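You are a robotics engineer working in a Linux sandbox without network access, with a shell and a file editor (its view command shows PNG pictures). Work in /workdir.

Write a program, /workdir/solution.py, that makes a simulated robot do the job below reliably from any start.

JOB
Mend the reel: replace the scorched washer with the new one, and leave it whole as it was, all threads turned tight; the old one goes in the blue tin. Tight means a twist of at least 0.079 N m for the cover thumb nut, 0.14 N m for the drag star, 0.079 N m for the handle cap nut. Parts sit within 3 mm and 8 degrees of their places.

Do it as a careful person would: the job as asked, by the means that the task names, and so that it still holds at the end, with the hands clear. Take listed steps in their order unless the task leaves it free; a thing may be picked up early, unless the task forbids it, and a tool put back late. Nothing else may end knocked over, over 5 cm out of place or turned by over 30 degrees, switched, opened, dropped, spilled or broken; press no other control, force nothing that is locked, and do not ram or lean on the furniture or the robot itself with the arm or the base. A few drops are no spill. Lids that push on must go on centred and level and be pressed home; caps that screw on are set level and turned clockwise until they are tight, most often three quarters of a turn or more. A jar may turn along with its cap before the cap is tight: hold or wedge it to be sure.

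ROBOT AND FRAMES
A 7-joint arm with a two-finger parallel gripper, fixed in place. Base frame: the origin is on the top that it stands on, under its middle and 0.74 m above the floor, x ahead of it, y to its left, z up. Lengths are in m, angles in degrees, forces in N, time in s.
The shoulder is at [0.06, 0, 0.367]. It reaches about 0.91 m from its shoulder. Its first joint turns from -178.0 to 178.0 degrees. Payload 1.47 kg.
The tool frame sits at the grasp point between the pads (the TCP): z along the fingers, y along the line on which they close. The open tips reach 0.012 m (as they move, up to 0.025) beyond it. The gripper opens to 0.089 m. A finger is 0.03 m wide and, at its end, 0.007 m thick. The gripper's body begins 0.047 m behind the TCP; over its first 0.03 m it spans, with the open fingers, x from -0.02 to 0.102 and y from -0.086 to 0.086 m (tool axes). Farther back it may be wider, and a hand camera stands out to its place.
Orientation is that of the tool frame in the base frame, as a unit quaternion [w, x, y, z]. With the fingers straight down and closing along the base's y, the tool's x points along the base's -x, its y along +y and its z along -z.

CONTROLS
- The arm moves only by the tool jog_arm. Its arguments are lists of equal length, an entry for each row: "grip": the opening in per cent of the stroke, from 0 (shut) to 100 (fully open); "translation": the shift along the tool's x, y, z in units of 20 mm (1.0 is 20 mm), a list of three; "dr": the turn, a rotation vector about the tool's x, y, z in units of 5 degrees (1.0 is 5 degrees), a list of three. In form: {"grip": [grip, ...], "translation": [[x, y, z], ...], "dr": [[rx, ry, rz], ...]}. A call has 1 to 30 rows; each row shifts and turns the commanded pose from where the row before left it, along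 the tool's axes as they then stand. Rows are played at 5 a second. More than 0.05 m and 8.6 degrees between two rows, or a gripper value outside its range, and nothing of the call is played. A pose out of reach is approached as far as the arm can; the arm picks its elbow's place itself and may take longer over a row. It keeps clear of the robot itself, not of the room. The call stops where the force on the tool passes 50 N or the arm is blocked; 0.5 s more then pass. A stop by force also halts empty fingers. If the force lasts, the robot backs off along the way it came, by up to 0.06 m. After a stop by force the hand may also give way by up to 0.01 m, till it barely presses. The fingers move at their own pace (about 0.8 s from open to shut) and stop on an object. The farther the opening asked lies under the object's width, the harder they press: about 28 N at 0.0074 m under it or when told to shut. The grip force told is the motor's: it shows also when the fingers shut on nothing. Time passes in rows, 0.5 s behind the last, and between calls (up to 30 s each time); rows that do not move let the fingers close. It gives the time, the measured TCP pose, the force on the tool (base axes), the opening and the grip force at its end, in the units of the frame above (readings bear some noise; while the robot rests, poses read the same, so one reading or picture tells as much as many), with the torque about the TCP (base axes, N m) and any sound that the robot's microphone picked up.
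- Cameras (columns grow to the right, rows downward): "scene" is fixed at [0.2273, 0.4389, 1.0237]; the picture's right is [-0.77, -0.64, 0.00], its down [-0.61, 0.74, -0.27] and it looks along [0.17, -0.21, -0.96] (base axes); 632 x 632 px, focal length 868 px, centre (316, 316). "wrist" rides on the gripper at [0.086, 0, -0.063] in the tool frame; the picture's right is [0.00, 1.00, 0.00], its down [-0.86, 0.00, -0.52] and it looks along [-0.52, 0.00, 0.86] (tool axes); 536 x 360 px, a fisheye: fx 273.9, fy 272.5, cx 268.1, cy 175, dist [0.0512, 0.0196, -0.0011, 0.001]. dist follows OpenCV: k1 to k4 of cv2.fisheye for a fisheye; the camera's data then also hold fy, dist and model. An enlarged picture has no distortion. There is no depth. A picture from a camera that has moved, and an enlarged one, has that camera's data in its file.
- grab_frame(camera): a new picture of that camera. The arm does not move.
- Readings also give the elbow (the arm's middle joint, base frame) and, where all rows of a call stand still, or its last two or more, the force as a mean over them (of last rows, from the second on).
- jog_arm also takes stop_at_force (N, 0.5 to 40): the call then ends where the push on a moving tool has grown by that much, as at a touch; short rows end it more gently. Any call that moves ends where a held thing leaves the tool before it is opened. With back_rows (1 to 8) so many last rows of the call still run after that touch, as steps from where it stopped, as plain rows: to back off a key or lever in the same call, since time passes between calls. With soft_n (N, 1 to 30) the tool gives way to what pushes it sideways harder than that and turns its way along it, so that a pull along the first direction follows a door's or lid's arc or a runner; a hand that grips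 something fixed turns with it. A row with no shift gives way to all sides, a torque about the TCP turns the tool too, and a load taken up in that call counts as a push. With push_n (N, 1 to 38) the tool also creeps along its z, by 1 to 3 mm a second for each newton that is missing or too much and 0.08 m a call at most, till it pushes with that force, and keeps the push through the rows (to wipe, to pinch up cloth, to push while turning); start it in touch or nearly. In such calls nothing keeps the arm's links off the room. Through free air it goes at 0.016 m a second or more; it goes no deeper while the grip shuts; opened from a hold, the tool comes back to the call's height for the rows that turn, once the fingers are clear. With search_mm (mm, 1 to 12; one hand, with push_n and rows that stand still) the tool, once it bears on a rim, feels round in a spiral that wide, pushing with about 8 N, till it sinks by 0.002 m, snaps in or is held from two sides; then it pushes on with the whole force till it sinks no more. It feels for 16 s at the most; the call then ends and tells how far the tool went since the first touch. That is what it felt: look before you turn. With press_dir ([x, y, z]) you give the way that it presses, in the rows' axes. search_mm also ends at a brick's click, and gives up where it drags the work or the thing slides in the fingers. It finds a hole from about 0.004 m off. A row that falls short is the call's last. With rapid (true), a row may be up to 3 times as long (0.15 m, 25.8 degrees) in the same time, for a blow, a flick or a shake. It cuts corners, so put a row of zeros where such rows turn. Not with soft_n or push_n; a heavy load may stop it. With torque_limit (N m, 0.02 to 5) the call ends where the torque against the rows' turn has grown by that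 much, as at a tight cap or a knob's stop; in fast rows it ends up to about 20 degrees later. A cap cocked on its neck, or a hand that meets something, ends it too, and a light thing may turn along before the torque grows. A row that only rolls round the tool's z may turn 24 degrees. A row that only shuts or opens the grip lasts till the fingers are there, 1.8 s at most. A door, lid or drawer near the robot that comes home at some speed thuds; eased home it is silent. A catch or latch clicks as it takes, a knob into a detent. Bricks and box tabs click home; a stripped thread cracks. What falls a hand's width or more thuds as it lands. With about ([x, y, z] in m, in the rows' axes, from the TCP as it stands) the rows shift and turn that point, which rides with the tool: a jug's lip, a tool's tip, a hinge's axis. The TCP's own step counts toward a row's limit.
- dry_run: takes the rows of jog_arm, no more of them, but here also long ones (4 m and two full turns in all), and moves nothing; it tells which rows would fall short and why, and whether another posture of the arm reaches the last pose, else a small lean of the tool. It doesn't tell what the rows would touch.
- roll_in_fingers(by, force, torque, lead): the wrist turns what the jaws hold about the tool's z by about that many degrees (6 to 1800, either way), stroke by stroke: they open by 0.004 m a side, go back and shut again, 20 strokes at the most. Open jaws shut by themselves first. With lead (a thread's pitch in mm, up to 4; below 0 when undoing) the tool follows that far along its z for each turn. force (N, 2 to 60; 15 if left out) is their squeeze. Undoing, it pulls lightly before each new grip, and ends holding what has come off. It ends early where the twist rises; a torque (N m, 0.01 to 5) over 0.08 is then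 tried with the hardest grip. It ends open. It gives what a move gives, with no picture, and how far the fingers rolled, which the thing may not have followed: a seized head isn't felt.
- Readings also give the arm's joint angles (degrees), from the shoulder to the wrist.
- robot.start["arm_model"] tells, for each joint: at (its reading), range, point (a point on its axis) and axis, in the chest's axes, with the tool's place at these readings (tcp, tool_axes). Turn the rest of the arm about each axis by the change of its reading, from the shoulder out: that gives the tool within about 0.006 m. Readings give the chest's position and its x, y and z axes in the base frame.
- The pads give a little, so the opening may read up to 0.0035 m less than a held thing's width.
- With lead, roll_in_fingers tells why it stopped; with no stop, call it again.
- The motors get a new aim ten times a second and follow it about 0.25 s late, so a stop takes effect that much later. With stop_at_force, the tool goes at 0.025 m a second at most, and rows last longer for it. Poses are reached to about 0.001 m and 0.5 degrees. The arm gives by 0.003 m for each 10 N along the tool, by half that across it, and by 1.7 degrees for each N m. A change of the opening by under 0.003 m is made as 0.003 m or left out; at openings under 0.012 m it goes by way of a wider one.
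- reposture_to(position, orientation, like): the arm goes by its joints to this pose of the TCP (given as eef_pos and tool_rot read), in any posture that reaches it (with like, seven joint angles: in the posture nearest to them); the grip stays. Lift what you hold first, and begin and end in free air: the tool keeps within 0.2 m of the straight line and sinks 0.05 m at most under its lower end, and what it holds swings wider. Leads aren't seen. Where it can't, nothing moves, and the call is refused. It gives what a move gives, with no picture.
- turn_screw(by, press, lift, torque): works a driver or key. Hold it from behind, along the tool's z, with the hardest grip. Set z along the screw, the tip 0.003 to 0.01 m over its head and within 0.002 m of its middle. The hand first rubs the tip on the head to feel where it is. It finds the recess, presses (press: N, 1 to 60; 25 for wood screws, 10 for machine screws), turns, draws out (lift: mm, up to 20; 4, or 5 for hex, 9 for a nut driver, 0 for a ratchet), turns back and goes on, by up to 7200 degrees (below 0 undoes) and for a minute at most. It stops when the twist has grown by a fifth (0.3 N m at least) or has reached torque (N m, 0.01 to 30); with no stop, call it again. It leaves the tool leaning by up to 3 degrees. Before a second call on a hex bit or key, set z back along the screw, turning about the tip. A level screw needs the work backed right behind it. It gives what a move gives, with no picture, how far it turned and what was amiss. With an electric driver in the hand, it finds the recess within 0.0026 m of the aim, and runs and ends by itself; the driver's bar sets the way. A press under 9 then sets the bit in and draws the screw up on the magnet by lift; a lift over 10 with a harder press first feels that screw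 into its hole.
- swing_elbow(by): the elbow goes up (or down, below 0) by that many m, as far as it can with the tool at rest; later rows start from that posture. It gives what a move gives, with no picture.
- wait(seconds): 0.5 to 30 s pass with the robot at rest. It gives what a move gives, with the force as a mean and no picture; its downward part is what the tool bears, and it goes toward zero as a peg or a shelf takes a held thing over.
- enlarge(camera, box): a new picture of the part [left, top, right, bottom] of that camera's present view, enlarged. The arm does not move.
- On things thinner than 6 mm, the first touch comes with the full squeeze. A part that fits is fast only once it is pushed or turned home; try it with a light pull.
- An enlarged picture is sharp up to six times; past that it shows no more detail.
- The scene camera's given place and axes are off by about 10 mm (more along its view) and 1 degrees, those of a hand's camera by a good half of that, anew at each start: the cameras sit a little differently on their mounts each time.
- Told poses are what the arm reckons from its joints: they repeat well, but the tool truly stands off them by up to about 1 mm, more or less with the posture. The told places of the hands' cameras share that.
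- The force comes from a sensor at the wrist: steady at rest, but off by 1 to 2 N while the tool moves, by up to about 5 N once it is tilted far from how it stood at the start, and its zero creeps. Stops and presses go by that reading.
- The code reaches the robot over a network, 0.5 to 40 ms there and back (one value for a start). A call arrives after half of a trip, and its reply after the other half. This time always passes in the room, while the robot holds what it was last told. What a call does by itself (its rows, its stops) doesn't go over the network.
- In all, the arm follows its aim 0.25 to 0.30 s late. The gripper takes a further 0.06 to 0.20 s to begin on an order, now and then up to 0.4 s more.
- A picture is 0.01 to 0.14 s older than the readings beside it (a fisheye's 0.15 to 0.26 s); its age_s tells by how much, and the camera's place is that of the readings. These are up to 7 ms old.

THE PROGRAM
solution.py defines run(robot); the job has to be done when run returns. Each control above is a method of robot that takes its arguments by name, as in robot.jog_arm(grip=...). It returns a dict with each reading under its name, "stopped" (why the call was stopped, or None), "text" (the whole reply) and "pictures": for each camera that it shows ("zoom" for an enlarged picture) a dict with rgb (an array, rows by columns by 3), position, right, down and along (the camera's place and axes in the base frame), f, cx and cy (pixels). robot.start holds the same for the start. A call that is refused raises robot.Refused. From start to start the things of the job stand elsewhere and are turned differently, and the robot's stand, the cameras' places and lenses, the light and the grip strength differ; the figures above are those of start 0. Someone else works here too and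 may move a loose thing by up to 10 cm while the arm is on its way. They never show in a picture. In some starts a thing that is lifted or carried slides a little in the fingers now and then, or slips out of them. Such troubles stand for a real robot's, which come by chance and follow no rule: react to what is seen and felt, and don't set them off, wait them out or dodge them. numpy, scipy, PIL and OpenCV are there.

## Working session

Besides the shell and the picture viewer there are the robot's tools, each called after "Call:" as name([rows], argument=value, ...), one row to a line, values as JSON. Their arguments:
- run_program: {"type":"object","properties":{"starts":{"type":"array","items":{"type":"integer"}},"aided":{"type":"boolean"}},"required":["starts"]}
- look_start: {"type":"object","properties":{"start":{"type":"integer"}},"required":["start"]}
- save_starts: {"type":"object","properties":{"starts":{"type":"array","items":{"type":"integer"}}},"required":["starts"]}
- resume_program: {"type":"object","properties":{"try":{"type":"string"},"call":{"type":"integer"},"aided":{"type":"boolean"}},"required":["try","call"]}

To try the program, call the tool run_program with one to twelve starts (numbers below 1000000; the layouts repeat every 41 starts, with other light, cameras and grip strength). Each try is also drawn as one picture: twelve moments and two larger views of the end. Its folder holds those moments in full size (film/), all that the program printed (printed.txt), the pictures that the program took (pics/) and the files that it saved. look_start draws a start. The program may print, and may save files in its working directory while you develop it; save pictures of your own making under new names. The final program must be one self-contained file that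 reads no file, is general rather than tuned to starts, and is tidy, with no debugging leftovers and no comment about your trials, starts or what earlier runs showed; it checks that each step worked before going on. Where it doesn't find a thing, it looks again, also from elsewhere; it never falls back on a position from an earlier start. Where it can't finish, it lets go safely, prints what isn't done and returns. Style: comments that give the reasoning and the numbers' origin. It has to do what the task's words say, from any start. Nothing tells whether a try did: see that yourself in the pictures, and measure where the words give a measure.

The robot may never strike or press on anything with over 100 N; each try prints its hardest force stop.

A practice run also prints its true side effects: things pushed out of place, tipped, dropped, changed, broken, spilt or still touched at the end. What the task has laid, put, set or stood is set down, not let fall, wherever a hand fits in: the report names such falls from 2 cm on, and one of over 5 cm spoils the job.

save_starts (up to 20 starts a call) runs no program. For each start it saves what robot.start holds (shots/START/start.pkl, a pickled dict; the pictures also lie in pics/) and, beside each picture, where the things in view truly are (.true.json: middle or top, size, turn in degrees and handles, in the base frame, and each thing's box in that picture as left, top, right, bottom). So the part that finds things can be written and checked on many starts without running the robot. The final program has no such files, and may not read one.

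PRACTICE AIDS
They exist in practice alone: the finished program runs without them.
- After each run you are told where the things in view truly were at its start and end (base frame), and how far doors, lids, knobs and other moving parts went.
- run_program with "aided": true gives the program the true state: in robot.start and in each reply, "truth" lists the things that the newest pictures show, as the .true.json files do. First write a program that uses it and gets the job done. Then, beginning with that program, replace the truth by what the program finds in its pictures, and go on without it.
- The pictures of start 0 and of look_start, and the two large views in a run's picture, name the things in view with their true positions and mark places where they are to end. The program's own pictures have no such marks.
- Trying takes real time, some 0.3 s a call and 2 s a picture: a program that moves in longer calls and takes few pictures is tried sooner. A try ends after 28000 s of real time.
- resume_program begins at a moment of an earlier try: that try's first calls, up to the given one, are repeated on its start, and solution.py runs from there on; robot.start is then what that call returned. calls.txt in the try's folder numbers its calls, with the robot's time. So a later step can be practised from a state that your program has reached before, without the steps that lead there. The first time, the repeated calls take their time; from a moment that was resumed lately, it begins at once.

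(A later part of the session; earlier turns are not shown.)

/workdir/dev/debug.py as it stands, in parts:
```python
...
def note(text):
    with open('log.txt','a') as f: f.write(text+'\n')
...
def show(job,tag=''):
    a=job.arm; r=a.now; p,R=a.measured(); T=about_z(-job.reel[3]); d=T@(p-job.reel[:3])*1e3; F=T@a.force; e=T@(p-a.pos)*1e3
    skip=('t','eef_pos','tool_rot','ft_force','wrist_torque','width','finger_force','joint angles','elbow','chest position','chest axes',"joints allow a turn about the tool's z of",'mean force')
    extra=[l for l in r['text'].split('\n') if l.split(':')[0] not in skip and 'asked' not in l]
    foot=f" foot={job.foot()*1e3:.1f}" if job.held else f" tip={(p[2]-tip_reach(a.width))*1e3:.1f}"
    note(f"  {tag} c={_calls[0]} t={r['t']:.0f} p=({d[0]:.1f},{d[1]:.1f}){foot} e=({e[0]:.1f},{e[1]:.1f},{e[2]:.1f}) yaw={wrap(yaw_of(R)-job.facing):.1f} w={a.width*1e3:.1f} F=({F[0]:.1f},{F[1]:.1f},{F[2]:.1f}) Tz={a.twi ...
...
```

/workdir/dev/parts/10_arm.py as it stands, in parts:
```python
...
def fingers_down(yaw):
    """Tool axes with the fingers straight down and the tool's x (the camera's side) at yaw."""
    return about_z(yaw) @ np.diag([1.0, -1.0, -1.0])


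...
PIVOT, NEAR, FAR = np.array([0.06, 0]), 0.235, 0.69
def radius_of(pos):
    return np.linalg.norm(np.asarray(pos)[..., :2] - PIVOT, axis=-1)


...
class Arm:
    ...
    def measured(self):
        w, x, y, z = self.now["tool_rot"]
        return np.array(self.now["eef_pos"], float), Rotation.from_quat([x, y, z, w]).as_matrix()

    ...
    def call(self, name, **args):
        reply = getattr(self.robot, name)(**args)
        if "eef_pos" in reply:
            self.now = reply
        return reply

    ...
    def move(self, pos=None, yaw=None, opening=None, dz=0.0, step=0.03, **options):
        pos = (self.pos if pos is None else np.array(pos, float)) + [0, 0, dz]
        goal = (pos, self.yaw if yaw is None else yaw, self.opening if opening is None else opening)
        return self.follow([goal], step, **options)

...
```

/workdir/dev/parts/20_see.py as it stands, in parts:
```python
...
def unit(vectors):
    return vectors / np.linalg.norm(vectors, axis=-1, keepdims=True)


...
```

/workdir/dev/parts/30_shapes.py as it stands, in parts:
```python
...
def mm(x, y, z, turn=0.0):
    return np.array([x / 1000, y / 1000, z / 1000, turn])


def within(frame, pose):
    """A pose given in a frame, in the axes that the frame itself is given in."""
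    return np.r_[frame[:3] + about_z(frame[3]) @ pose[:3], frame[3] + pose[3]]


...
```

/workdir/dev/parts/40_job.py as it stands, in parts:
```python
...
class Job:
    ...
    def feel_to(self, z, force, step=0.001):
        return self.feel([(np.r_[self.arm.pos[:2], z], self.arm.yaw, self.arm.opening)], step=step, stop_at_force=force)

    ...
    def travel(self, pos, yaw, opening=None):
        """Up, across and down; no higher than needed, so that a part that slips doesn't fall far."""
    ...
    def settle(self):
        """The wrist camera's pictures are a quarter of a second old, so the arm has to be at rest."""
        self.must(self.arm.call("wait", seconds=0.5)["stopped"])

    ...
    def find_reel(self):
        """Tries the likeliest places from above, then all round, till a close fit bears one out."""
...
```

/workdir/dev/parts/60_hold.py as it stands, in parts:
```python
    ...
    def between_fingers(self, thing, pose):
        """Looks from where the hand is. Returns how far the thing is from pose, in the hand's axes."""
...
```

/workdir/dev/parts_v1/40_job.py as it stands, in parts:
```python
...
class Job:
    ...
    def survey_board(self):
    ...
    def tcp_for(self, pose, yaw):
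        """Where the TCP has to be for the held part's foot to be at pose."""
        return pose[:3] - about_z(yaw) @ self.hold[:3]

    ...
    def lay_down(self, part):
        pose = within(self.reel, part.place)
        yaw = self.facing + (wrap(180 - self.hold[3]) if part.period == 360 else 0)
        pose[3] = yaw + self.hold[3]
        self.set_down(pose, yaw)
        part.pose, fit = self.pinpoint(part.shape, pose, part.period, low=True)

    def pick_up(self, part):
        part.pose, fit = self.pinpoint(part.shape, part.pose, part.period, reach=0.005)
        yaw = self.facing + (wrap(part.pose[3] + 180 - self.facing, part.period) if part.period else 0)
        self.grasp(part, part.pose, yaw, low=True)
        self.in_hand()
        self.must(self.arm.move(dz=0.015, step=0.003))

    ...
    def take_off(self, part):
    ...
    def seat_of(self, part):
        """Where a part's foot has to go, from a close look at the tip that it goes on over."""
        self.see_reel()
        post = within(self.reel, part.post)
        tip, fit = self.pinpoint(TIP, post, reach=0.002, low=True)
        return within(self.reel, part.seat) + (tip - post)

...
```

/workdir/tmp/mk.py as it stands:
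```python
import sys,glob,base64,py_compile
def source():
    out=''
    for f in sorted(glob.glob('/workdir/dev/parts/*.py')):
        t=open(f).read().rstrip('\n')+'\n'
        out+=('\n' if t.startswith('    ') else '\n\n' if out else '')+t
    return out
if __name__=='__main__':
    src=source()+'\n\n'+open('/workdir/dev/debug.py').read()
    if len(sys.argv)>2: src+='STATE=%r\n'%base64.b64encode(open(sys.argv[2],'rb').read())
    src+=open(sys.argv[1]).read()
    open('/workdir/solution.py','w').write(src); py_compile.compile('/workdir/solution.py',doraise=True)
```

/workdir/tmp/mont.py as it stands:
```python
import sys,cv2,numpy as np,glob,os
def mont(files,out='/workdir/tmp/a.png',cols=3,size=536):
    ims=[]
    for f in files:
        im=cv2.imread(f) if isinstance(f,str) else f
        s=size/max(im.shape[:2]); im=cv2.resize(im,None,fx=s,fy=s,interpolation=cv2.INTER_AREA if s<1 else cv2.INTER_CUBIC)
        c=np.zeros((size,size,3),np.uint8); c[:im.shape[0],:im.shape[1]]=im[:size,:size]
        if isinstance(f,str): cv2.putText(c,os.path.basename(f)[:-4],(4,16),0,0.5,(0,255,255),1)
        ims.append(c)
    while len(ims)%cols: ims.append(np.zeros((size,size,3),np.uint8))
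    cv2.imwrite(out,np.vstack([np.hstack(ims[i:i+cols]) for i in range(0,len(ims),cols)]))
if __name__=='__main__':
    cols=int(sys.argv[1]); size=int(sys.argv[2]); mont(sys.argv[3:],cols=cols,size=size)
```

```bash
cd /workdir && sed -n '/== 10 /,$p' runs/024_start37/log.txt | grep -v "  do \|reel 0" | cut -c1-170 | head -150
```

```text
== 10 put on the new washer
  pinpoint 0.80 0.88 [-0.142 -0.122  0.     0.   ]
  pinpoint 0.93 0.82 [-0.15  -0.294  0.     0.   ]
  between 0.90 0.87 [ 0.006 -0.103  0.     0.    -0.151] | 0.85 [-0.055 -0.11  -0.086]
  grasp c=411 t=758 p=(166.6,-119.1) tip=30.8 e=(-0.3,-0.1,-0.2) yaw=-0.1 w=35.9 F=(0.8,1.8,0.4) Tz=0.02 
  between 0.69 0.74 [-0.411  0.493  0.     0.    -0.133] | 0.75 [-0.512  0.488 -0.099]
  over c=415 t=765 p=(26.6,0.1) foot=156.7 e=(-0.1,0.2,-0.3) yaw=-0.1 w=35.9 F=(0.3,0.1,0.3) Tz=0.02 
  down c=418 t=780 p=(26.1,0.2) foot=94.1 e=(-0.5,0.3,0.0) yaw=-0.1 w=35.9 F=(0.7,0.4,0.4) Tz=0.02 
  pinpoint 0.94 0.90 [-0.14   0.071  0.     0.   ]
[saved s11 at call 429]
== 11 put on the cover
  pinpoint 0.77 0.85 [-0.253  0.12   0.     0.   ]
  pinpoint 0.94 0.87 [ 0.001 -0.055  0.    -0.021]
  between 0.85 0.67 [ 0.23   0.1    0.    -0.523 -0.24 ] | 0.68 [0.134 0.087 0.183]
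  grasp c=443 t=806 p=(150.2,-3.8) tip=43.0 e=(-0.6,-0.4,0.0) yaw=0.7 w=22.0 F=(0.5,0.4,0.2) Tz=0.02 
  between 0.75 0.63 [ 0.025  0.653  0.    -0.07  -0.667] | 0.78 [-0.256  0.658  0.361]
  over c=447 t=813 p=(-0.5,-0.1) foot=156.5 e=(0.2,-0.2,-0.5) yaw=0.1 w=22.0 F=(0.4,0.4,-0.3) Tz=0.02 
  down c=450 t=830 p=(-1.1,0.0) foot=86.0 e=(-0.3,-0.1,0.0) yaw=0.2 w=22.0 F=(0.8,0.1,0.8) Tz=0.03 
  down c=451 t=831 p=(-1.1,0.0) foot=86.0 e=(-0.3,-0.1,0.0) yaw=0.2 w=22.0 F=(0.9,0.2,0.7) Tz=0.02 
  down c=454 t=834 p=(-1.3,-0.1) foot=86.0 e=(0.4,-0.2,-0.0) yaw=0.2 w=22.0 F=(1.7,0.4,0.1) Tz=0.04 
  down c=457 t=837 p=(-0.0,-0.0) foot=86.1 e=(-0.2,-0.2,0.0) yaw=0.2 w=22.0 F=(0.5,0.2,0.1) Tz=0.01 
  down c=460 t=841 p=(-0.9,0.2) foot=86.1 e=(-0.1,0.1,0.0) yaw=1.1 w=22.0 F=(0.6,0.8,0.3) Tz=-0.01 
  down c=463 t=844 p=(-0.5,-0.0) foot=86.1 e=(0.2,-0.1,0.0) yaw=-1.0 w=22.0 F=(0.8,0.2,0.6) Tz=0.08 
  down c=466 t=847 p=(-0.7,0.5) foot=85.9 e=(0.1,0.4,0.0) yaw=2.1 w=22.0 F=(0.9,0.2,0.2) Tz=-0.05 
  down c=469 t=851 p=(-0.7,-0.0) foot=85.9 e=(0.0,-0.1,-0.0) yaw=-2.0 w=22.0 F=(0.6,0.6,0.7) Tz=0.15 
  down c=472 t=854 p=(-1.0,0.0) foot=86.1 e=(-0.2,0.9,0.0) yaw=-0.3 w=22.0 F=(-0.3,2.8,0.1) Tz=-0.04 
  down c=475 t=857 p=(-0.9,0.5) foot=85.8 e=(-0.2,-0.6,-0.0) yaw=-0.2 w=22.0 F=(1.0,0.5,0.2) Tz=0.01 
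  down c=478 t=860 p=(-1.2,-0.1) foot=86.5 e=(0.3,0.5,0.0) yaw=-0.4 w=22.0 F=(0.5,1.2,-0.6) Tz=-0.02 
  down c=481 t=864 p=(-0.6,0.3) foot=85.8 e=(-0.6,-0.5,0.0) yaw=0.1 w=22.0 F=(0.3,0.4,-0.1) Tz=0.01 
  down c=484 t=867 p=(-0.6,0.1) foot=86.0 e=(-0.5,0.7,0.0) yaw=-0.1 w=22.0 F=(-0.1,1.7,0.4) Tz=-0.04 
  down c=487 t=871 p=(-1.2,1.0) foot=85.7 e=(0.3,0.2,-0.0) yaw=-0.1 w=22.0 F=(2.0,0.4,0.3) Tz=-0.03 
  !! TROUBLE the cover catches on its post c=487 t=871 p=(-1.2,1.0) foot=85.7 e=(0.3,0.2,-0.0) yaw=-0.1 w=22.0 F=(2.0,0.4,0.3) Tz=-0.03 
[saved c487 at call 487]
  lifted False c=488 t=876 p=(-2.0,-0.1) foot=157.7 e=(-0.5,-0.9,-0.3) yaw=0.1 w=22.0 F=(0.9,0.4,-0.7) Tz=0.02 
place cover [0.15  0.    0.018 1.361]
  set True 0.2 c=491 t=884 p=(149.9,-2.7) foot=18.2 e=(0.2,0.1,-0.0) yaw=0.1 w=22.0 F=(0.4,0.6,0.4) Tz=0.01 
  pinpoint 0.74 0.84 [-0.396  0.092  0.     0.   ]
  pinpoint 0.94 0.79 [ 0.058 -0.505  0.    -0.068]
  between 0.86 0.69 [ 0.043  0.164  0.    -0.536 -0.297] | 0.72 [-0.073  0.15   0.206]
  grasp c=508 t=906 p=(150.2,-1.8) tip=43.1 e=(-0.4,-0.3,0.2) yaw=0.8 w=22.0 F=(0.3,0.3,0.5) Tz=0.01 
  between 0.70 0.49 [-0.491  0.405  0.     0.496 -0.666] | 0.77 [-0.696  0.473  0.744]
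  over c=512 t=912 p=(-0.7,-0.1) foot=156.9 e=(-0.0,-0.1,-0.1) yaw=0.3 w=22.0 F=(0.5,0.3,-0.3) Tz=0.01 
  down c=515 t=929 p=(-1.3,-0.0) foot=86.1 e=(-0.6,-0.1,-0.0) yaw=0.3 w=22.0 F=(0.9,0.4,0.8) Tz=0.03 
  down c=516 t=930 p=(-1.3,-0.0) foot=86.1 e=(-0.6,-0.1,-0.0) yaw=0.3 w=22.0 F=(0.8,0.3,0.7) Tz=0.02 
  down c=519 t=934 p=(-1.4,-0.1) foot=85.9 e=(0.2,-0.2,0.0) yaw=0.3 w=22.0 F=(0.8,0.4,0.7) Tz=-0.01 
  down c=522 t=937 p=(-0.1,-0.2) foot=86.0 e=(-0.5,-0.2,-0.0) yaw=0.3 w=22.0 F=(0.6,0.7,1.1) Tz=0.02 
  down c=525 t=940 p=(-1.1,0.0) foot=85.8 e=(-0.4,-0.0,0.0) yaw=0.9 w=22.0 F=(0.9,0.6,0.4) Tz=-0.02 
  down c=528 t=944 p=(-1.0,-0.4) foot=85.9 e=(-0.4,-0.4,-0.0) yaw=-0.7 w=22.0 F=(0.9,0.4,0.5) Tz=0.03 
  down c=531 t=947 p=(-0.7,0.1) foot=85.6 e=(-0.0,0.1,0.0) yaw=2.1 w=22.0 F=(0.5,0.3,0.5) Tz=-0.09 
  down c=534 t=950 p=(-0.9,-0.4) foot=85.6 e=(-0.3,-0.4,-0.0) yaw=-1.9 w=22.0 F=(0.4,0.6,0.6) Tz=0.13 
  down c=537 t=954 p=(-1.1,0.0) foot=85.4 e=(-0.4,1.0,-0.0) yaw=-0.1 w=22.0 F=(0.2,1.1,0.4) Tz=-0.05 
  pinpoint 0.83 0.50 [-0.638 -0.136  0.     2.829]
[saved s12 at call 548]
== 12 put on the cover thumb nut
  pinpoint 0.72 0.83 [0.277 0.117 0.    0.   ]
  pinpoint 0.67 0.86 [-0.014  0.002  0.     0.   ]
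  between 0.61 0.90 [0.194 0.014 0.    0.    0.289] | 0.89 [-0.317 -0.011 -0.644]
  grasp c=562 t=982 p=(-49.5,-150.4) tip=20.7 e=(-0.1,-0.5,0.1) yaw=0.1 w=15.2 F=(0.3,0.2,1.0) Tz=0.02 
  between 0.70 0.87 [-0.453 -0.798  0.     0.     0.442] | 0.91 [-0.043 -0.779  0.29 ]
  over c=566 t=992 p=(-22.0,-36.2) foot=119.4 e=(-0.2,-0.3,0.3) yaw=119.9 w=15.2 F=(0.4,-0.1,0.2) Tz=0.02 
  down c=567 t=995 p=(-21.9,-36.3) foot=114.4 e=(-0.1,-0.4,0.0) yaw=119.9 w=15.2 F=(0.7,0.3,0.7) Tz=0.02 
  down c=568 t=996 p=(-21.9,-36.3) foot=114.4 e=(-0.1,-0.4,0.0) yaw=119.9 w=15.2 F=(0.8,0.4,0.8) Tz=0.02 
  down c=571 t=999 p=(-23.1,-36.6) foot=115.0 e=(-0.3,-0.6,0.0) yaw=119.9 w=15.2 F=(0.7,0.4,0.8) Tz=0.02 
  down c=574 t=1003 p=(-20.7,-36.7) foot=113.5 e=(0.0,-0.8,0.0) yaw=119.9 w=15.2 F=(0.6,0.6,0.7) Tz=0.02 
  down c=575 t=1004 p=(-20.6,-36.4) foot=112.4 e=(0.1,-0.5,0.0) yaw=119.9 w=15.2 F=(0.9,1.1,0.2) Tz=0.02 
  started c=577 t=1008 p=(-21.3,-34.7) foot=110.4 e=(0.6,1.2,-0.5) yaw=-60.2 w=15.2 F=(3.1,3.3,0.4) Tz=0.04 
  pull 0.001 2.4
  pinpoint 0.77 0.95 [-0.478  0.021  0.     0.   ]
[saved s13 at call 616]
== 13 put on the cover thumb nut
  pinpoint 0.78 0.87 [-0.29   0.107  0.     0.   ]
  pinpoint 0.77 0.94 [-0.305 -0.293  0.     0.   ]
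  between 0.60 0.88 [ 0.123 -0.044  0.     0.     0.078] | 0.88 [ 0.132 -0.047 -0.009]
  grasp c=630 t=1122 p=(-140.8,43.2) tip=19.9 e=(0.1,-0.5,-0.7) yaw=0.2 w=15.2 F=(0.6,0.4,0.3) Tz=0.02 
  between 0.59 0.92 [-0.575 -0.952  0.     0.     0.502] | 0.89 [-0.78  -0.975 -0.326]
  over c=634 t=1130 p=(-21.9,35.9) foot=118.8 e=(0.3,-0.2,-0.3) yaw=119.8 w=15.2 F=(0.8,0.4,0.2) Tz=0.01 
  down c=635 t=1133 p=(-21.8,36.1) foot=113.8 e=(0.4,-0.0,0.0) yaw=119.8 w=15.2 F=(1.0,0.2,0.6) Tz=0.02 
  down c=636 t=1135 p=(-21.8,36.1) foot=113.7 e=(0.4,-0.0,0.0) yaw=119.8 w=15.2 F=(0.8,0.1,0.7) Tz=0.02 
  down c=639 t=1137 p=(-23.1,36.4) foot=114.7 e=(0.1,0.3,-0.0) yaw=119.8 w=15.2 F=(0.5,0.3,0.4) Tz=0.01 
  down c=642 t=1142 p=(-21.1,36.1) foot=110.6 e=(0.1,-0.0,0.0) yaw=119.8 w=15.2 F=(1.4,1.6,0.0) Tz=0.01 
  started c=644 t=1146 p=(-21.7,37.4) foot=110.3 e=(0.4,1.4,1.2) yaw=-60.2 w=15.2 F=(2.5,3.7,3.8) Tz=0.01 
  pull 0.001 -1.2
  pull 0.002 0.9
  pull 0.003 2.4
  pinpoint 0.71 0.92 [-0.127  0.332  0.     0.   ]
[saved s14 at call 685]
== 14 put on the sleeve
  pinpoint 0.75 0.90 [0.106 0.205 0.    0.   ]
  pinpoint 0.90 0.96 [-0.046 -0.491  0.     0.   ]
  between 0.78 0.88 [-0.51   0.123  0.     0.    -0.04 ] | 0.88 [-0.081  0.148  0.499]
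  grasp c=699 t=1264 p=(-103.7,55.8) tip=29.4 e=(0.3,-0.1,0.4) yaw=0.2 w=13.1 F=(0.4,0.3,0.8) Tz=0.01 
  between 0.76 0.90 [ 0.12   0.497  0.     0.    -0.239] | 0.90 [0.158 0.499 0.12 ]
  over c=703 t=1270 p=(27.9,0.5) foot=156.8 e=(0.5,0.4,-0.2) yaw=0.2 w=13.1 F=(0.3,0.5,0.1) Tz=0.01 
  down c=705 t=1284 p=(27.6,0.7) foot=99.7 e=(0.2,0.6,-0.0) yaw=0.2 w=13.1 F=(0.4,0.3,0.6) Tz=0.01 
  pinpoint 0.92 0.91 [0.306 0.182 0.    0.   ]
[saved s15 at call 716]
== 15 put on the drag star
  pinpoint 0.70 0.81 [0.284 0.43  0.    0.   ]
  pinpoint 0.85 0.54 [-0.378 -0.153  0.    -0.152]
  between 0.81 0.56 [-0.252  0.396  0.    -0.184 -0.741] | 0.71 [0.942 0.348 1.156]
  grasp c=730 t=1310 p=(-144.5,-58.5) tip=21.3 e=(0.6,0.0,0.3) yaw=-0.2 w=50.0 F=(0.7,0.3,0.4) Tz=0.01 
  between 0.74 0.64 [-1.397 -0.702  0.     0.404  0.089] | 0.66 [-0.421 -0.672  0.844]
  over c=734 t=1320 p=(27.1,1.0) foot=157.0 e=(0.2,0.2,0.0) yaw=119.9 w=50.0 F=(0.4,0.3,0.1) Tz=0.02 
  !! TROUBLE the drag star has slid in the fingers c=734 t=1320 p=(27.1,1.0) foot=157.0 e=(0.2,0.2,0.0) yaw=119.9 w=50.0 F=(0.4,0.3,0.1) Tz=0.02 
[saved c734 at call 734]
  lifted False c=735 t=1320 p=(27.3,1.0) foot=158.0 e=(0.4,0.2,0.0) yaw=119.9 w=50.0 F=(0.6,0.2,-0.1) Tz=0.01 
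place drag star [-0.15  -0.035  0.018  0.377]
  set True 0.0 c=738 t=1331 p=(-148.1,-33.6) foot=18.0 e=(-0.0,-0.4,0.0) yaw=0.1 w=50.0 F=(0.8,0.3,0.6) Tz=0.01 
  pinpoint 0.72 0.84 [0.167 0.505 0.    0.   ]
  pinpoint 0.84 0.63 [-0.105 -0.687  0.    -0.023]
  between 0.81 0.59 [-0.036  0.175  0.     0.316  0.22 ] | 0.68 [0.871 0.21  0.968]
  grasp c=755 t=1354 p=(-148.9,-33.7) tip=21.0 e=(0.3,-0.2,0.0) yaw=0.0 w=50.0 F=(0.7,0.3,0.4) Tz=0.02 
  between 0.74 0.56 [-1.514 -1.188  0.     0.093 -0.864] | 0.72 [-1.535 -1.189  0.364]
  over c=759 t=1363 p=(27.4,0.7) foot=157.1 e=(0.4,0.1,0.1) yaw=119.8 w=50.0 F=(0.9,0.2,0.1) Tz=0.02 
  !! TROUBLE the drag star has slid in the fingers c=759 t=1363 p=(27.4,0.7) foot=157.1 e=(0.4,0.1,0.1) yaw=119.8 w=50.0 F=(0.9,0.2,0.1) Tz=0.02 
[saved c759 at call 759]
  lifted False c=760 t=1364 p=(27.4,0.5) foot=158.1 e=(0.4,-0.1,0.1) yaw=119.8 w=50.0 F=(0.6,0.2,0.0) Tz=0.01 
place drag star [-0.15  -0.035  0.018  0.453]
  set True 0.0 c=763 t=1375 p=(-148.3,-32.6) foot=18.0 e=(0.4,0.1,0.0) yaw=0.3 w=50.0 F=(0.6,0.4,0.4) Tz=0.02 
  pinpoint 0.69 0.83 [-0.082  0.661  0.     0.   ]
  pinpoint 0.84 0.65 [0.522 0.13  0.    0.446]
  between 0.80 0.62 [-0.525  0.373  0.     0.21  -0.374] | 0.69 [-1.045  0.195 -0.462]
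  grasp c=780 t=1397 p=(-148.6,-32.4) tip=21.2 e=(-0.1,0.2,0.2) yaw=0.3 w=50.0 F=(0.6,0.3,0.6) Tz=0.03 
  between 0.73 0.65 [-0.947 -0.752  0.     0.419  0.572] | 0.78 [ 2.035 -0.733  2.519]
  over c=784 t=1406 p=(27.6,0.8) foot=156.8 e=(0.6,0.4,-0.2) yaw=120.3 w=50.0 F=(0.7,0.4,-0.2) Tz=0.01 
  down c=785 t=1410 p=(27.6,0.3) foot=143.0 e=(0.6,-0.1,0.0) yaw=120.3 w=50.0 F=(0.6,0.7,-0.2) Tz=0.02 
  down c=786 t=1414 p=(28.4,0.2) foot=130.3 e=(1.4,-0.2,0.0) yaw=120.3 w=50.0 F=(1.0,0.3,-0.3) Tz=0.01 
  started c=788 t=1418 p=(27.5,1.9) foot=129.9 e=(0.6,1.4,1.1) yaw=-60.1 w=50.0 F=(2.8,2.8,4.0) Tz=0.05 
  pull 0.001 -1.7
  pull 0.002 0.9
  pull 0.003 3.2
  pinpoint 0.87 0.59 [-0.784  0.34   0.     0.42 ]
  !! TROUBLE the drag star is not down on its seat c=827 t=1523 p=(88.3,6.3) tip=173.8 e=(-0.3,0.7,-0.4) yaw=0.2 w=64.0 F=(0.8,0.5,0.3) Tz=0.01 
[saved c827 at call 827]
  pinpoint 0.87 0.72 [-0.753  0.007  0.    -1.613]
  grasp c=841 t=1544 p=(27.6,0.6) tip=128.0 e=(0.7,0.1,0.1) yaw=-60.9 w=50.0 F=(2.7,2.1,1.0) Tz=0.02 
  undo 1.5 c=842 t=1546 p=(27.4,0.3) foot=125.4 e=(0.6,-0.3,0.0) yaw=119.1 w=50.0 F=(5.4,1.0,1.3) Tz=0.01 
  pinpoint 0.88 0.62 [-0.712  0.697  0.    -1.136]
  grasp c=857 t=1573 p=(27.5,1.6) tip=128.8 e=(0.5,0.7,0.3) yaw=-61.3 w=50.0 F=(3.1,1.3,1.8) Tz=0.03 
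  undo 2.1 c=858 t=1575 p=(28.0,0.5) foot=125.8 e=(0.9,-0.2,0.0) yaw=119.0 w=50.0 F=(4.7,0.1,2.0) Tz=-0.01 
  undo 2.6 c=860 t=1582 p=(28.0,0.8) foot=126.0 e=(0.9,0.1,-0.3) yaw=118.9 w=50.0 F=(4.3,1.0,0.2) Tz=0.0 
  undo 3.1 c=862 t=1588 p=(27.9,1.3) foot=126.8 e=(0.7,0.6,0.0) yaw=118.9 w=50.0 F=(3.7,1.2,1.5) Tz=0.0 
  undo 3.6 c=864 t=1595 p=(28.4,0.5) foot=127.0 e=(1.3,-0.2,-0.3) yaw=119.0 w=50.0 F=(5.2,0.1,2.6) Tz=0.01 
  pinpoint 0.90 0.61 [-0.405  0.327  0.    -1.448]
  grasp c=879 t=1620 p=(27.8,1.1) tip=129.5 e=(0.6,0.4,-0.3) yaw=-62.1 w=50.0 F=(2.3,1.9,0.3) Tz=0.02 
  undo 3.4 c=880 t=1622 p=(28.0,0.4) foot=127.4 e=(0.7,-0.3,-0.3) yaw=118.2 w=50.0 F=(4.0,1.8,0.5) Tz=-0.01 
  undo 3.9 c=882 t=1630 p=(28.3,0.4) foot=128.1 e=(1.1,-0.3,-0.1) yaw=118.6 w=50.0 F=(4.4,-0.1,2.2) Tz=-0.02 
  undo 4.4 c=884 t=1636 p=(27.9,0.9) foot=128.6 e=(0.7,0.2,-0.1) yaw=118.2 w=50.0 F=(3.8,2.3,1.4) Tz=0.01 
  undo 4.9 c=886 t=1643 p=(28.0,1.1) foot=129.3 e=(0.8,0.4,0.1) yaw=118.2 w=50.0 F=(4.1,1.6,2.1) Tz=-0.02 
  undo 5.4 c=888 t=1649 p=(27.9,1.5) foot=129.9 e=(0.7,0.8,0.2) yaw=118.2 w=50.0 F=(4.1,2.6,2.9) Tz=0.0 
```

```bash
cd /workdir && cat > dev/r4.py <<'EOF'
def txt(r):
    skip=('t','eef_pos','tool_rot','ft_force','wrist_torque','width','finger_force','joint angles','elbow','chest position','chest axes',"joints allow a turn about the tool's z of",'mean force')
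    return ' | '.join(l for l in r['text'].split('\n') if l.split(':')[0] not in skip)
@guarded
def run(robot):
    job=Job(robot); arm=job.arm; job.find_reel(); job.survey_board()
    floor=job.tin.pose
    d=unit(floor[:2]-PIVOT)
    job.travel(np.r_[PIVOT+d*0.3,0.2],job.facing)
    note(f"tin r {radius_of(floor)} facing {job.facing} dir {np.degrees(np.arctan2(d[1],d[0]))}")
    for r in (0.15,0.18,0.21,0.235,0.25,0.265,0.28):
        line=f"r={r} "
        for wr in (0.22,0.235,0.25,0.265,0.28,0.3):
            if wr<r and wr!=0.22: continue
            lean=np.arcsin(max(0,wr-r)/0.247)
            R=Rotation.from_rotvec([-d[1]*lean,d[0]*lean,0]).as_matrix()@fingers_down(job.facing)
            tr=[arm.rot.T@(np.r_[PIVOT+d*r,0.2]-arm.pos)/0.02, R.T@[0,0,-0.155]/0.02]
            dr=[np.degrees(Rotation.from_matrix(arm.rot.T@R).as_rotvec())/5,np.zeros(3)]
            rep=robot.dry_run(grip=[50,50],translation=[t.tolist() for t in tr],dr=[t.tolist() for t in dr])
            note(f"r={r} wr={wr} lean={np.degrees(lean):.0f} {list(rep.keys()) if r==0.15 and wr==0.22 else ''} {rep['text'][:260]!r}")
    part=job.cap
    job.take_off(part)
    job.lay_down()
    seat=job.seat_of(part); job.pick_up(part)
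    for off in ((1.3,0),(0,2),(-2.5,0),(0,0)):
        s=seat+mm(*off,0)
        job.travel(job.tcp_for(np.r_[s[:2],part.post[2]+0.004],job.facing),job.facing)
        job.feel_to(part.seat[2]-job.hold[2]-0.003,2.5,0.001); show(job,f'down {off}')
        r=arm.call('jog_arm',grip=[0]*3,translation=[[0,0,0]]*3,dr=[[0,0,0]]*3,push_n=6,search_mm=4)
        show(job,'search'); note(repr(r['stopped'])+txt(r))
        job.settle(); show(job,'settled')
        p0=arm.measured()[0]
        arm.pos=arm.measured()[0]
        arm.move(dz=0.012,step=0.003); job.settle(); show(job,'up')
        arm.pos,arm.rot=arm.measured()
        job.between_fingers(part,within(np.r_[arm.measured()[0],arm.yaw],job.hold))
EOF
python3 tmp/mk.py dev/r4.py
```

```text
(no output)
```

Call:
run_program(starts=[8,7])

```text
start 8: the program ran to its end; ended at 343 s after 203 calls; force stops 0; side effects: rl cap is still touched; picture: runs/026_start8/film.png
truly, at the start (base frame, m): new washer middle [0.248, 0.304, 0.033], turned -135.0 degrees; reel side cover middle [0.449, 0.343, 0.103], turned -135.0 degrees; drag sleeve middle [0.43, 0.324, 0.112], turned -135.0 degrees; reel handle middle [0.418, 0.312, 0.159], turned -135.0 degrees; cover thumb nut middle [0.439, 0.384, 0.112], turned -135.0 degrees; cover thumb nut middle [0.49, 0.333, 0.112], turned -135.0 degrees; drag star middle [0.43, 0.324, 0.129], turned -135.0 degrees; handle cap nut middle [0.43, 0.324, 0.151], turned -135.0 degrees; tin top [0.156, 0.212, 0.022], turned -135.0 degrees; trolling reel frame middle [0.45, 0.341, 0.086], turned -135.0 degrees; reel project board middle [0.421, 0.371, 0.018], turned -135.0 degrees; blue tin middle [0.156, 0.212, 0.029], turned -135.0 degrees
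truly, at the end (base frame, m): new washer middle [0.248, 0.304, 0.033], turned -135.0 degrees; reel side cover middle [0.449, 0.342, 0.103], turned -140.0 degrees; drag sleeve middle [0.429, 0.325, 0.112], turned -139.0 degrees; reel handle middle [0.415, 0.314, 0.159], turned -140.0 degrees; cover thumb nut middle [0.442, 0.384, 0.112], turned -140.0 degrees; cover thumb nut middle [0.489, 0.329, 0.112], turned -139.0 degrees; drag star middle [0.428, 0.325, 0.129], turned -140.0 degrees; handle cap nut middle [0.427, 0.32, 0.164], turned -170.0 degrees; tin top [0.156, 0.212, 0.022], turned -135.0 degrees; trolling reel frame middle [0.45, 0.34, 0.086], turned -140.0 degrees; reel project board middle [0.421, 0.371, 0.018], turned -135.0 degrees; reel leaflet middle [0.704, 0.212, 0.133], turned -140.0 degrees; blue tin middle [0.156, 0.212, 0.029], turned -135.0 degrees

start 7: the program ran to its end; ended at 359 s after 214 calls; force stops 0; side effects: rl cap is still touched; picture: runs/026_start7/film.png
truly, at the start (base frame, m): new washer middle [0.269, -0.283, 0.033], turned 135.0 degrees; reel side cover middle [0.308, -0.484, 0.103], turned 135.0 degrees; reel handle middle [0.277, -0.453, 0.159], turned 135.0 degrees; cover thumb nut middle [0.349, -0.474, 0.112], turned 135.0 degrees; cover thumb nut middle [0.298, -0.525, 0.112], turned 135.0 degrees; drag star middle [0.289, -0.465, 0.129], turned 135.0 degrees; handle cap nut middle [0.289, -0.465, 0.151], turned 135.0 degrees; tin top [0.177, -0.191, 0.022], turned 135.0 degrees; trolling reel frame middle [0.306, -0.486, 0.086], turned 135.0 degrees; blue tin middle [0.177, -0.191, 0.029], turned 135.0 degrees; reel project board middle [0.336, -0.456, 0.018], turned 135.0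 degrees
truly, at the end (base frame, m): new washer middle [0.269, -0.283, 0.033], turned 135.0 degrees; reel side cover middle [0.308, -0.484, 0.103], turned 128.0 degrees; reel handle middle [0.281, -0.45, 0.159], turned 128.0 degrees; cover thumb nut middle [0.35, -0.48, 0.112], turned 128.0 degrees; cover thumb nut middle [0.293, -0.524, 0.112], turned 128.0 degrees; drag star middle [0.291, -0.463, 0.129], turned 128.0 degrees; handle cap nut middle [0.286, -0.454, 0.164], turned 97.0 degrees; tin top [0.177, -0.191, 0.022], turned 135.0 degrees; trolling reel frame middle [0.306, -0.486, 0.086], turned 128.0 degrees; reel project board middle [0.336, -0.456, 0.018], turned 135.0 degrees; reel leaflet middle [0.152, -0.715, 0.133], turned 137.0 degrees; blue tin middle [0.177, -0.191, 0.029], turned 135.0 degrees
```

```bash
cd /workdir; for s in 8 7; do grep "^r=\|^tin" runs/026_start$s/log.txt | cut -c1-250; sed -n '/ down /,$p' runs/026_start$s/log.txt | cut -c1-700; done
```

```text
tin r 0.23354571653933906 facing 45.05896176731338 dir 65.48525165797899
r=0.15 wr=0.22 lean=16 ['stopped', 'text', 'would fall short', 'pictures'] "would fall short: row 2 (row 2: the arm would meet the robot's body; short by 0.08 m and 0.0 degrees; no clear posture reaches the last pose from here)"
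r=0.15 wr=0.235 lean=20  "would fall short: row 2 (row 2: the arm would meet the robot's body; short by 0.082 m and 0.0 degrees; no clear posture reaches the last pose from here)"
r=0.15 wr=0.25 lean=24  "would fall short: row 2 (row 2: the arm would meet the robot's body; short by 0.084 m and 0.0 degrees; no clear posture reaches the last pose from here)"
r=0.15 wr=0.265 lean=28  "would fall short: row 2 (row 2: the arm would meet the robot's body; short by 0.085 m and 0.0 degrees; no clear posture reaches the last pose from here)"
r=0.15 wr=0.28 lean=32  "would fall short: row 2 (row 2: the arm would meet the robot's body; short by 0.086 m and 0.0 degrees; no clear posture reaches the last pose from here)"
r=0.15 wr=0.3 lean=37  "would fall short: row 2 (row 2: the arm would meet the robot's body; short by 0.088 m and 0.0 degrees; no clear posture reaches the last pose from here)"
r=0.18 wr=0.22 lean=9  "would fall short: row 2 (row 2: the arm would meet the robot's body; short by 0.076 m and 0.0 degrees; no clear posture reaches the last pose from here)"
r=0.18 wr=0.235 lean=13  "would fall short: row 2 (row 2: the arm would meet the robot's body; short by 0.079 m and 0.0 degrees; no clear posture reaches the last pose from here)"
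r=0.18 wr=0.25 lean=16  "would fall short: row 2 (row 2: the arm would meet the robot's body; short by 0.08 m and 0.0 degrees; no clear posture reaches the last pose from here)"
r=0.18 wr=0.265 lean=20  "would fall short: row 2 (row 2: the arm would meet the robot's body; short by 0.082 m and 0.0 degrees; no clear posture reaches the last pose from here)"
r=0.18 wr=0.28 lean=24  "would fall short: row 2 (row 2: the arm would meet the robot's body; short by 0.084 m and 0.0 degrees; no clear posture reaches the last pose from here)"
r=0.18 wr=0.3 lean=29  "would fall short: row 2 (row 2: the arm would meet the robot's body; short by 0.086 m and 0.0 degrees; no clear posture reaches the last pose from here)"
r=0.21 wr=0.22 lean=2  "would fall short: row 2 (row 2: the arm would meet the robot's body; short by 0.071 m and 0.0 degrees; no clear posture reaches the last pose from here)"
r=0.21 wr=0.235 lean=6  "would fall short: row 2 (row 2: the arm would meet the robot's body; short by 0.073 m and 0.0 degrees; no clear posture reaches the last pose from here; it does with the tool turned by [-21.0, 21.0, -1.0] degrees about the ba
r=0.21 wr=0.25 lean=9  "would fall short: row 2 (row 2: the arm would meet the robot's body; short by 0.073 m and 0.0 degrees; no clear posture reaches the last pose from here; it does with the tool turned by [-21.0, 21.0, -2.0] degrees about the bas
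r=0.21 wr=0.265 lean=13  "would fall short: row 2 (row 2: the arm would meet the robot's body; short by 0.073 m and 0.0 degrees; no clear posture reaches the last pose from here; it does with the tool turned by [-21.0, 21.0, -2.0] degrees about the b
r=0.21 wr=0.28 lean=16  "would fall short: row 2 (row 2: the arm would meet the robot's body; short by 0.074 m and 0.0 degrees; no clear posture reaches the last pose from here; it does with the tool turned by [-30.0, 0.0, 4.0] degrees about the base
r=0.21 wr=0.3 lean=21  "would fall short: row 2 (row 2: the arm would meet the robot's body; short by 0.074 m and 0.0 degrees; no clear posture reaches the last pose from here; it does with the tool turned by [-11.0, 10.0, -2.0] degrees about the bas
r=0.235 wr=0.22 lean=0  "would fall short: row 2 (row 2: the arm would meet the robot's body; short by 0.013 m and 0.0 degrees; no clear posture reaches the last pose from here; it does with the tool turned by [-15.0, 0.0, 0.0] degrees about the base
r=0.235 wr=0.235 lean=0  "would fall short: row 2 (row 2: the arm would meet the robot's body; short by 0.013 m and 0.0 degrees; no clear posture reaches the last pose from here; it does with the tool turned by [-15.0, 0.0, 0.0] degrees about the bas
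r=0.235 wr=0.25 lean=3  "would fall short: row 2 (row 2: the arm would meet the robot's body; short by 0.012 m and 0.0 degrees; no clear posture reaches the last pose from here; it does with the tool turned by [-15.0, 0.0, 0.0] degrees about the base
r=0.235 wr=0.265 lean=7  "would fall short: row 2 (row 2: the arm would meet the robot's body; short by 0.01 m and 0.0 degrees; no clear posture reaches the last pose from here; it does with the tool turned by [11.0, 11.0, -2.0] degrees about the bas
r=0.235 wr=0.28 lean=10  'every row is in reach'
r=0.235 wr=0.3 lean=15  'every row is in reach'
r=0.25 wr=0.22 lean=0  'every row is in reach'
r=0.25 wr=0.25 lean=0  'every row is in reach'
r=0.25 wr=0.265 lean=3  'every row is in reach'
r=0.25 wr=0.28 lean=7  'every row is in reach'
r=0.25 wr=0.3 lean=12  'every row is in reach'
r=0.265 wr=0.22 lean=0  'every row is in reach'
r=0.265 wr=0.265 lean=0  'every row is in reach'
r=0.265 wr=0.28 lean=3  'every row is in reach'
r=0.265 wr=0.3 lean=8  'every row is in reach'
r=0.28 wr=0.22 lean=0  'every row is in reach'
r=0.28 wr=0.28 lean=0  'every row is in reach'
r=0.28 wr=0.3 lean=5  'every row is in reach'
  down (1.3, 0) c=137 t=244 p=(29.6,1.1) foot=153.0 e=(-0.3,0.1,0.0) yaw=0.1 w=15.2 F=(0.6,0.2,0.9) Tz=0.0 
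  search c=138 t=261 p=(33.0,-6.3) foot=148.7 e=(3.1,-7.3,-4.3) yaw=-0.8 w=15.2 F=(-0.5,5.1,6.3) Tz=-0.06 the tool went since the first touch: [-0.0082, 0.0024, -0.004]
Nonethe tool went since the first touch: [-0.0082, 0.0024, -0.004]
  settled c=139 t=262 p=(33.0,-6.3) foot=148.7 e=(3.0,-7.3,-4.3) yaw=-0.8 w=15.2 F=(-0.7,5.2,6.1) Tz=-0.06 
  up c=141 t=264 p=(34.8,-10.0) foot=155.9 e=(1.9,-3.8,-4.8) yaw=-0.4 w=15.2 F=(0.9,0.1,0.1) Tz=0.0 
  between 0.56 0.88 [-1.594 -0.515  0.     0.     1.542] | 0.89 [-0.634 -0.5    0.582]
  down (0, 2) c=145 t=269 p=(29.4,-0.9) foot=152.1 e=(-0.0,0.4,0.0) yaw=-0.2 w=15.2 F=(0.9,-0.2,0.9) Tz=0.01 
  search c=146 t=286 p=(31.0,-3.5) foot=146.8 e=(1.5,-2.1,-5.3) yaw=-2.3 w=15.2 F=(-0.2,2.5,6.7) Tz=0.0 the tool went since the first touch: [-0.003, 0.0005, -0.0052]
Nonethe tool went since the first touch: [-0.003, 0.0005, -0.0052]
  settled c=147 t=288 p=(31.0,-3.5) foot=146.8 e=(1.5,-2.1,-5.3) yaw=-2.3 w=15.2 F=(-0.4,2.6,6.5) Tz=0.0 
  up c=149 t=290 p=(33.3,-5.4) foot=154.9 e=(2.4,-1.9,-3.9) yaw=-2.3 w=15.2 F=(0.9,0.3,0.3) Tz=0.0 
  between 0.60 0.86 [-2.023 -0.654  0.     0.     1.125] | 0.86 [-0.33  -0.676  1.366]
  down (-2.5, 0) c=153 t=295 p=(31.7,-2.1) foot=150.4 e=(-1.0,-0.4,0.0) yaw=0.1 w=15.2 F=(0.9,-0.5,0.6) Tz=0.0 
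  search c=154 t=312 p=(31.6,-4.6) foot=145.8 e=(-1.1,-2.9,-4.6) yaw=-2.2 w=15.2 F=(3.5,2.0,8.0) Tz=-0.01 the tool went since the first touch: [-0.0015, 0.0015, -0.0039]
Nonethe tool went since the first touch: [-0.0015, 0.0015, -0.0039]
  settled c=155 t=314 p=(31.6,-4.6) foot=145.8 e=(-1.1,-2.9,-4.6) yaw=-2.2 w=15.2 F=(3.6,2.1,8.3) Tz=-0.02 
  up c=157 t=316 p=(32.1,-6.0) foot=153.7 e=(0.5,-1.5,-4.1) yaw=-2.2 w=15.2 F=(0.9,0.2,0.1) Tz=0.0 
  between 0.61 0.66 [-3.499 -0.789  0.     0.    -0.257] | 0.92 [-0.72  -0.601  2.636]
  down (0, 0) c=161 t=322 p=(30.6,-0.4) foot=150.1 e=(-0.3,-0.5,-0.0) yaw=-0.2 w=15.2 F=(0.9,0.1,0.8) Tz=0.01 
  search c=162 t=339 p=(32.6,-2.9) foot=145.7 e=(1.7,-3.0,-4.4) yaw=-0.2 w=15.2 F=(-3.1,-1.9,5.6) Tz=0.0 the tool went since the first touch: [-0.0036, -0.0001, -0.0043]
Nonethe tool went since the first touch: [-0.0036, -0.0001, -0.0043]
  settled c=163 t=340 p=(32.5,-2.9) foot=145.7 e=(1.6,-3.1,-4.4) yaw=-0.2 w=15.2 F=(-3.2,-1.6,5.5) Tz=0.0 
  up c=165 t=342 p=(35.7,-1.4) foot=153.7 e=(3.2,1.6,-4.0) yaw=-0.2 w=15.2 F=(0.9,0.3,0.2) Tz=0.0 
  between 0.64 0.83 [-3.404 -0.991  0.     0.     2.691] | 0.88 [ 0.165 -0.762  2.745]
tin r 0.22332315656215687 facing -44.92132205028909 dir -58.26997365477326
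r=0.15 wr=0.22 lean=16 ['stopped', 'text', 'would fall short', 'pictures'] "would fall short: row 2 (row 2: the arm would meet the robot's body; short by 0.01 m and 0.0 degrees; no clear posture reaches the last pose from here; it does with the tool 
r=0.15 wr=0.235 lean=20  "would fall short: row 2 (row 2: the arm would meet the robot's body; short by 0.008 m and 0.0 degrees; no clear posture reaches the last pose from here; it does with the tool turned by [0.0, 14.0, 4.0] degrees about the base
r=0.15 wr=0.25 lean=24  'every row is in reach'
r=0.15 wr=0.265 lean=28  'every row is in reach'
r=0.15 wr=0.28 lean=32  'every row is in reach'
r=0.15 wr=0.3 lean=37  'every row is in reach'
r=0.18 wr=0.22 lean=9  'every row is in reach'
r=0.18 wr=0.235 lean=13  'every row is in reach'
r=0.18 wr=0.25 lean=16  'every row is in reach'
r=0.18 wr=0.265 lean=20  'every row is in reach'
r=0.18 wr=0.28 lean=24  'every row is in reach'
r=0.18 wr=0.3 lean=29  'every row is in reach'
r=0.21 wr=0.22 lean=2  'every row is in reach'
r=0.21 wr=0.235 lean=6  'every row is in reach'
r=0.21 wr=0.25 lean=9  'every row is in reach'
r=0.21 wr=0.265 lean=13  'every row is in reach'
r=0.21 wr=0.28 lean=16  'every row is in reach'
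r=0.21 wr=0.3 lean=21  'every row is in reach'
r=0.235 wr=0.22 lean=0  'every row is in reach'
r=0.235 wr=0.235 lean=0  'every row is in reach'
r=0.235 wr=0.25 lean=3  'every row is in reach'
r=0.235 wr=0.265 lean=7  'every row is in reach'
r=0.235 wr=0.28 lean=10  'every row is in reach'
r=0.235 wr=0.3 lean=15  'every row is in reach'
r=0.25 wr=0.22 lean=0  'every row is in reach'
r=0.25 wr=0.25 lean=0  'every row is in reach'
r=0.25 wr=0.265 lean=3  'every row is in reach'
r=0.25 wr=0.28 lean=7  'every row is in reach'
r=0.25 wr=0.3 lean=12  'every row is in reach'
r=0.265 wr=0.22 lean=0  'every row is in reach'
r=0.265 wr=0.265 lean=0  'every row is in reach'
r=0.265 wr=0.28 lean=3  'every row is in reach'
r=0.265 wr=0.3 lean=8  'every row is in reach'
r=0.28 wr=0.22 lean=0  'every row is in reach'
r=0.28 wr=0.28 lean=0  'every row is in reach'
r=0.28 wr=0.3 lean=5  'every row is in reach'
  down (1.3, 0) c=148 t=260 p=(29.6,-1.1) foot=152.8 e=(0.1,-0.1,0.0) yaw=0.0 w=15.1 F=(-0.7,0.3,0.5) Tz=-0.01 
  search c=149 t=277 p=(36.2,5.3) foot=149.1 e=(6.7,6.3,-3.7) yaw=-0.8 w=15.1 F=(-5.0,-2.1,5.3) Tz=0.01 the tool went since the first touch: [-0.0097, 0.0006, -0.0037]
Nonethe tool went since the first touch: [-0.0097, 0.0006, -0.0037]
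  settled c=150 t=278 p=(36.4,5.1) foot=149.0 e=(6.9,6.1,-3.8) yaw=-0.8 w=15.1 F=(-4.5,-2.6,5.5) Tz=0.0 
  up c=152 t=280 p=(40.6,7.1) foot=157.2 e=(4.2,1.9,-3.8) yaw=-0.8 w=15.1 F=(-0.4,0.1,-0.1) Tz=-0.01 
  between 0.44 0.56 [-0.717  0.998  0.     0.     4.536] | 0.91 [0.526 0.963 0.527]
  down (0, 2) c=156 t=285 p=(31.7,-1.7) foot=152.1 e=(-0.2,-0.3,0.0) yaw=-0.3 w=15.1 F=(-0.6,0.1,0.4) Tz=0.0 
  search c=157 t=302 p=(39.4,1.1) foot=148.1 e=(7.5,2.5,-4.0) yaw=-0.7 w=15.1 F=(-4.7,0.5,4.2) Tz=-0.02 the tool went since the first touch: [-0.0074, 0.0038, -0.0038]
Nonethe tool went since the first touch: [-0.0074, 0.0038, -0.0038]
  settled c=158 t=303 p=(39.5,1.1) foot=148.1 e=(7.6,2.5,-4.0) yaw=-0.7 w=15.1 F=(-4.5,0.3,4.5) Tz=-0.01 
  up c=160 t=306 p=(42.9,0.1) foot=155.4 e=(3.4,-1.0,-4.7) yaw=-0.7 w=15.1 F=(-0.4,0.3,-0.2) Tz=0.01 
  between 0.41 0.57 [-1.675  0.917  0.     0.     5.502] | 0.84 [1.073 1.017 1.38 ]
  down (-2.5, 0) c=164 t=311 p=(32.3,2.3) foot=151.2 e=(0.1,0.5,-0.0) yaw=-0.2 w=15.1 F=(-0.4,0.4,0.5) Tz=0.0 
  search c=165 t=328 p=(29.6,-2.2) foot=146.8 e=(-2.7,-4.0,-4.4) yaw=-1.1 w=15.1 F=(-0.7,4.5,5.7) Tz=-0.01 the tool went since the first touch: [0.0048, 0.0015, -0.0042]
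Nonethe tool went since the first touch: [0.0048, 0.0015, -0.0042]
  settled c=166 t=329 p=(29.6,-2.2) foot=146.8 e=(-2.7,-4.0,-4.4) yaw=-1.2 w=15.1 F=(-0.6,4.4,5.6) Tz=-0.03 
  up c=168 t=332 p=(30.6,-5.4) foot=154.0 e=(1.0,-3.2,-4.8) yaw=-1.2 w=15.1 F=(-0.4,0.3,-0.4) Tz=0.01 
  between 0.61 0.67 [-2.166  1.039  0.     0.     0.481] | 0.88 [-0.106  0.952  1.651]
  down (0, 0) c=172 t=337 p=(29.7,-0.1) foot=150.9 e=(-0.8,-0.0,0.0) yaw=0.0 w=15.1 F=(-0.5,0.2,0.1) Tz=0.0 
  search c=173 t=354 p=(37.0,-2.7) foot=146.9 e=(6.4,-2.7,-4.0) yaw=-2.0 w=15.1 F=(-3.8,1.5,5.8) Tz=-0.01 the tool went since the first touch: [-0.0031, 0.0067, -0.0041]
Nonethe tool went since the first touch: [-0.0031, 0.0067, -0.0041]
  settled c=174 t=355 p=(36.8,-2.9) foot=146.9 e=(6.3,-2.8,-4.0) yaw=-2.0 w=15.1 F=(-3.7,1.4,5.7) Tz=-0.01 
  up c=176 t=358 p=(40.4,-4.5) foot=154.2 e=(3.6,-1.6,-4.7) yaw=-1.9 w=15.1 F=(-0.6,0.4,-0.3) Tz=-0.01 
  between 0.51 0.63 [-3.651  0.546  0.     0.     4.178] | 0.90 [0.466 0.819 2.472]
```

```bash
cd /workdir && grep "^r=0.235\|^r=0.21 " runs/026_start8/log.txt | cut -c1-330; ls runs/026_start8/film; python3 tmp/mont.py 3 520 shots/8/pics/000_scene.png shots/13/pics/000_scene.png shots/12/pics/000_scene.png shots/6/pics/000_scene.png shots/16/pics/000_scene.png runs/026_start8/film/$(ls runs/026_start8/film | sed -n 3p)
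```

```text
r=0.21 wr=0.22 lean=2  "would fall short: row 2 (row 2: the arm would meet the robot's body; short by 0.071 m and 0.0 degrees; no clear posture reaches the last pose from here)"
r=0.21 wr=0.235 lean=6  "would fall short: row 2 (row 2: the arm would meet the robot's body; short by 0.073 m and 0.0 degrees; no clear posture reaches the last pose from here; it does with the tool turned by [-21.0, 21.0, -1.0] degrees about the base axes)"
r=0.21 wr=0.25 lean=9  "would fall short: row 2 (row 2: the arm would meet the robot's body; short by 0.073 m and 0.0 degrees; no clear posture reaches the last pose from here; it does with the tool turned by [-21.0, 21.0, -2.0] degrees about the base axes)"
r=0.21 wr=0.265 lean=13  "would fall short: row 2 (row 2: the arm would meet the robot's body; short by 0.073 m and 0.0 degrees; no clear posture reaches the last pose from here; it does with the tool turned by [-21.0, 21.0, -2.0] degrees about the base axes)"
r=0.21 wr=0.28 lean=16  "would fall short: row 2 (row 2: the arm would meet the robot's body; short by 0.074 m and 0.0 degrees; no clear posture reaches the last pose from here; it does with the tool turned by [-30.0, 0.0, 4.0] degrees about the base axes)"
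r=0.21 wr=0.3 lean=21  "would fall short: row 2 (row 2: the arm would meet the robot's body; short by 0.074 m and 0.0 degrees; no clear posture reaches the last pose from here; it does with the tool turned by [-11.0, 10.0, -2.0] degrees about the base axes)"
r=0.235 wr=0.22 lean=0  "would fall short: row 2 (row 2: the arm would meet the robot's body; short by 0.013 m and 0.0 degrees; no clear posture reaches the last pose from here; it does with the tool turned by [-15.0, 0.0, 0.0] degrees about the base axes)"
r=0.235 wr=0.235 lean=0  "would fall short: row 2 (row 2: the arm would meet the robot's body; short by 0.013 m and 0.0 degrees; no clear posture reaches the last pose from here; it does with the tool turned by [-15.0, 0.0, 0.0] degrees about the base axes)"
r=0.235 wr=0.25 lean=3  "would fall short: row 2 (row 2: the arm would meet the robot's body; short by 0.012 m and 0.0 degrees; no clear posture reaches the last pose from here; it does with the tool turned by [-15.0, 0.0, 0.0] degrees about the base axes)"
r=0.235 wr=0.265 lean=7  "would fall short: row 2 (row 2: the arm would meet the robot's body; short by 0.01 m and 0.0 degrees; no clear posture reaches the last pose from here; it does with the tool turned by [11.0, 11.0, -2.0] degrees about the base axes)"
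r=0.235 wr=0.28 lean=10  'every row is in reach'
r=0.235 wr=0.3 lean=15  'every row is in reach'
00_0s.png
01_29s.png
02_47s.png
03_70s.png
04_89s.png
05_106s.png
06_130s.png
07_154s.png
08_184s.png
09_229s.png
10_286s.png
11_343s.png
```

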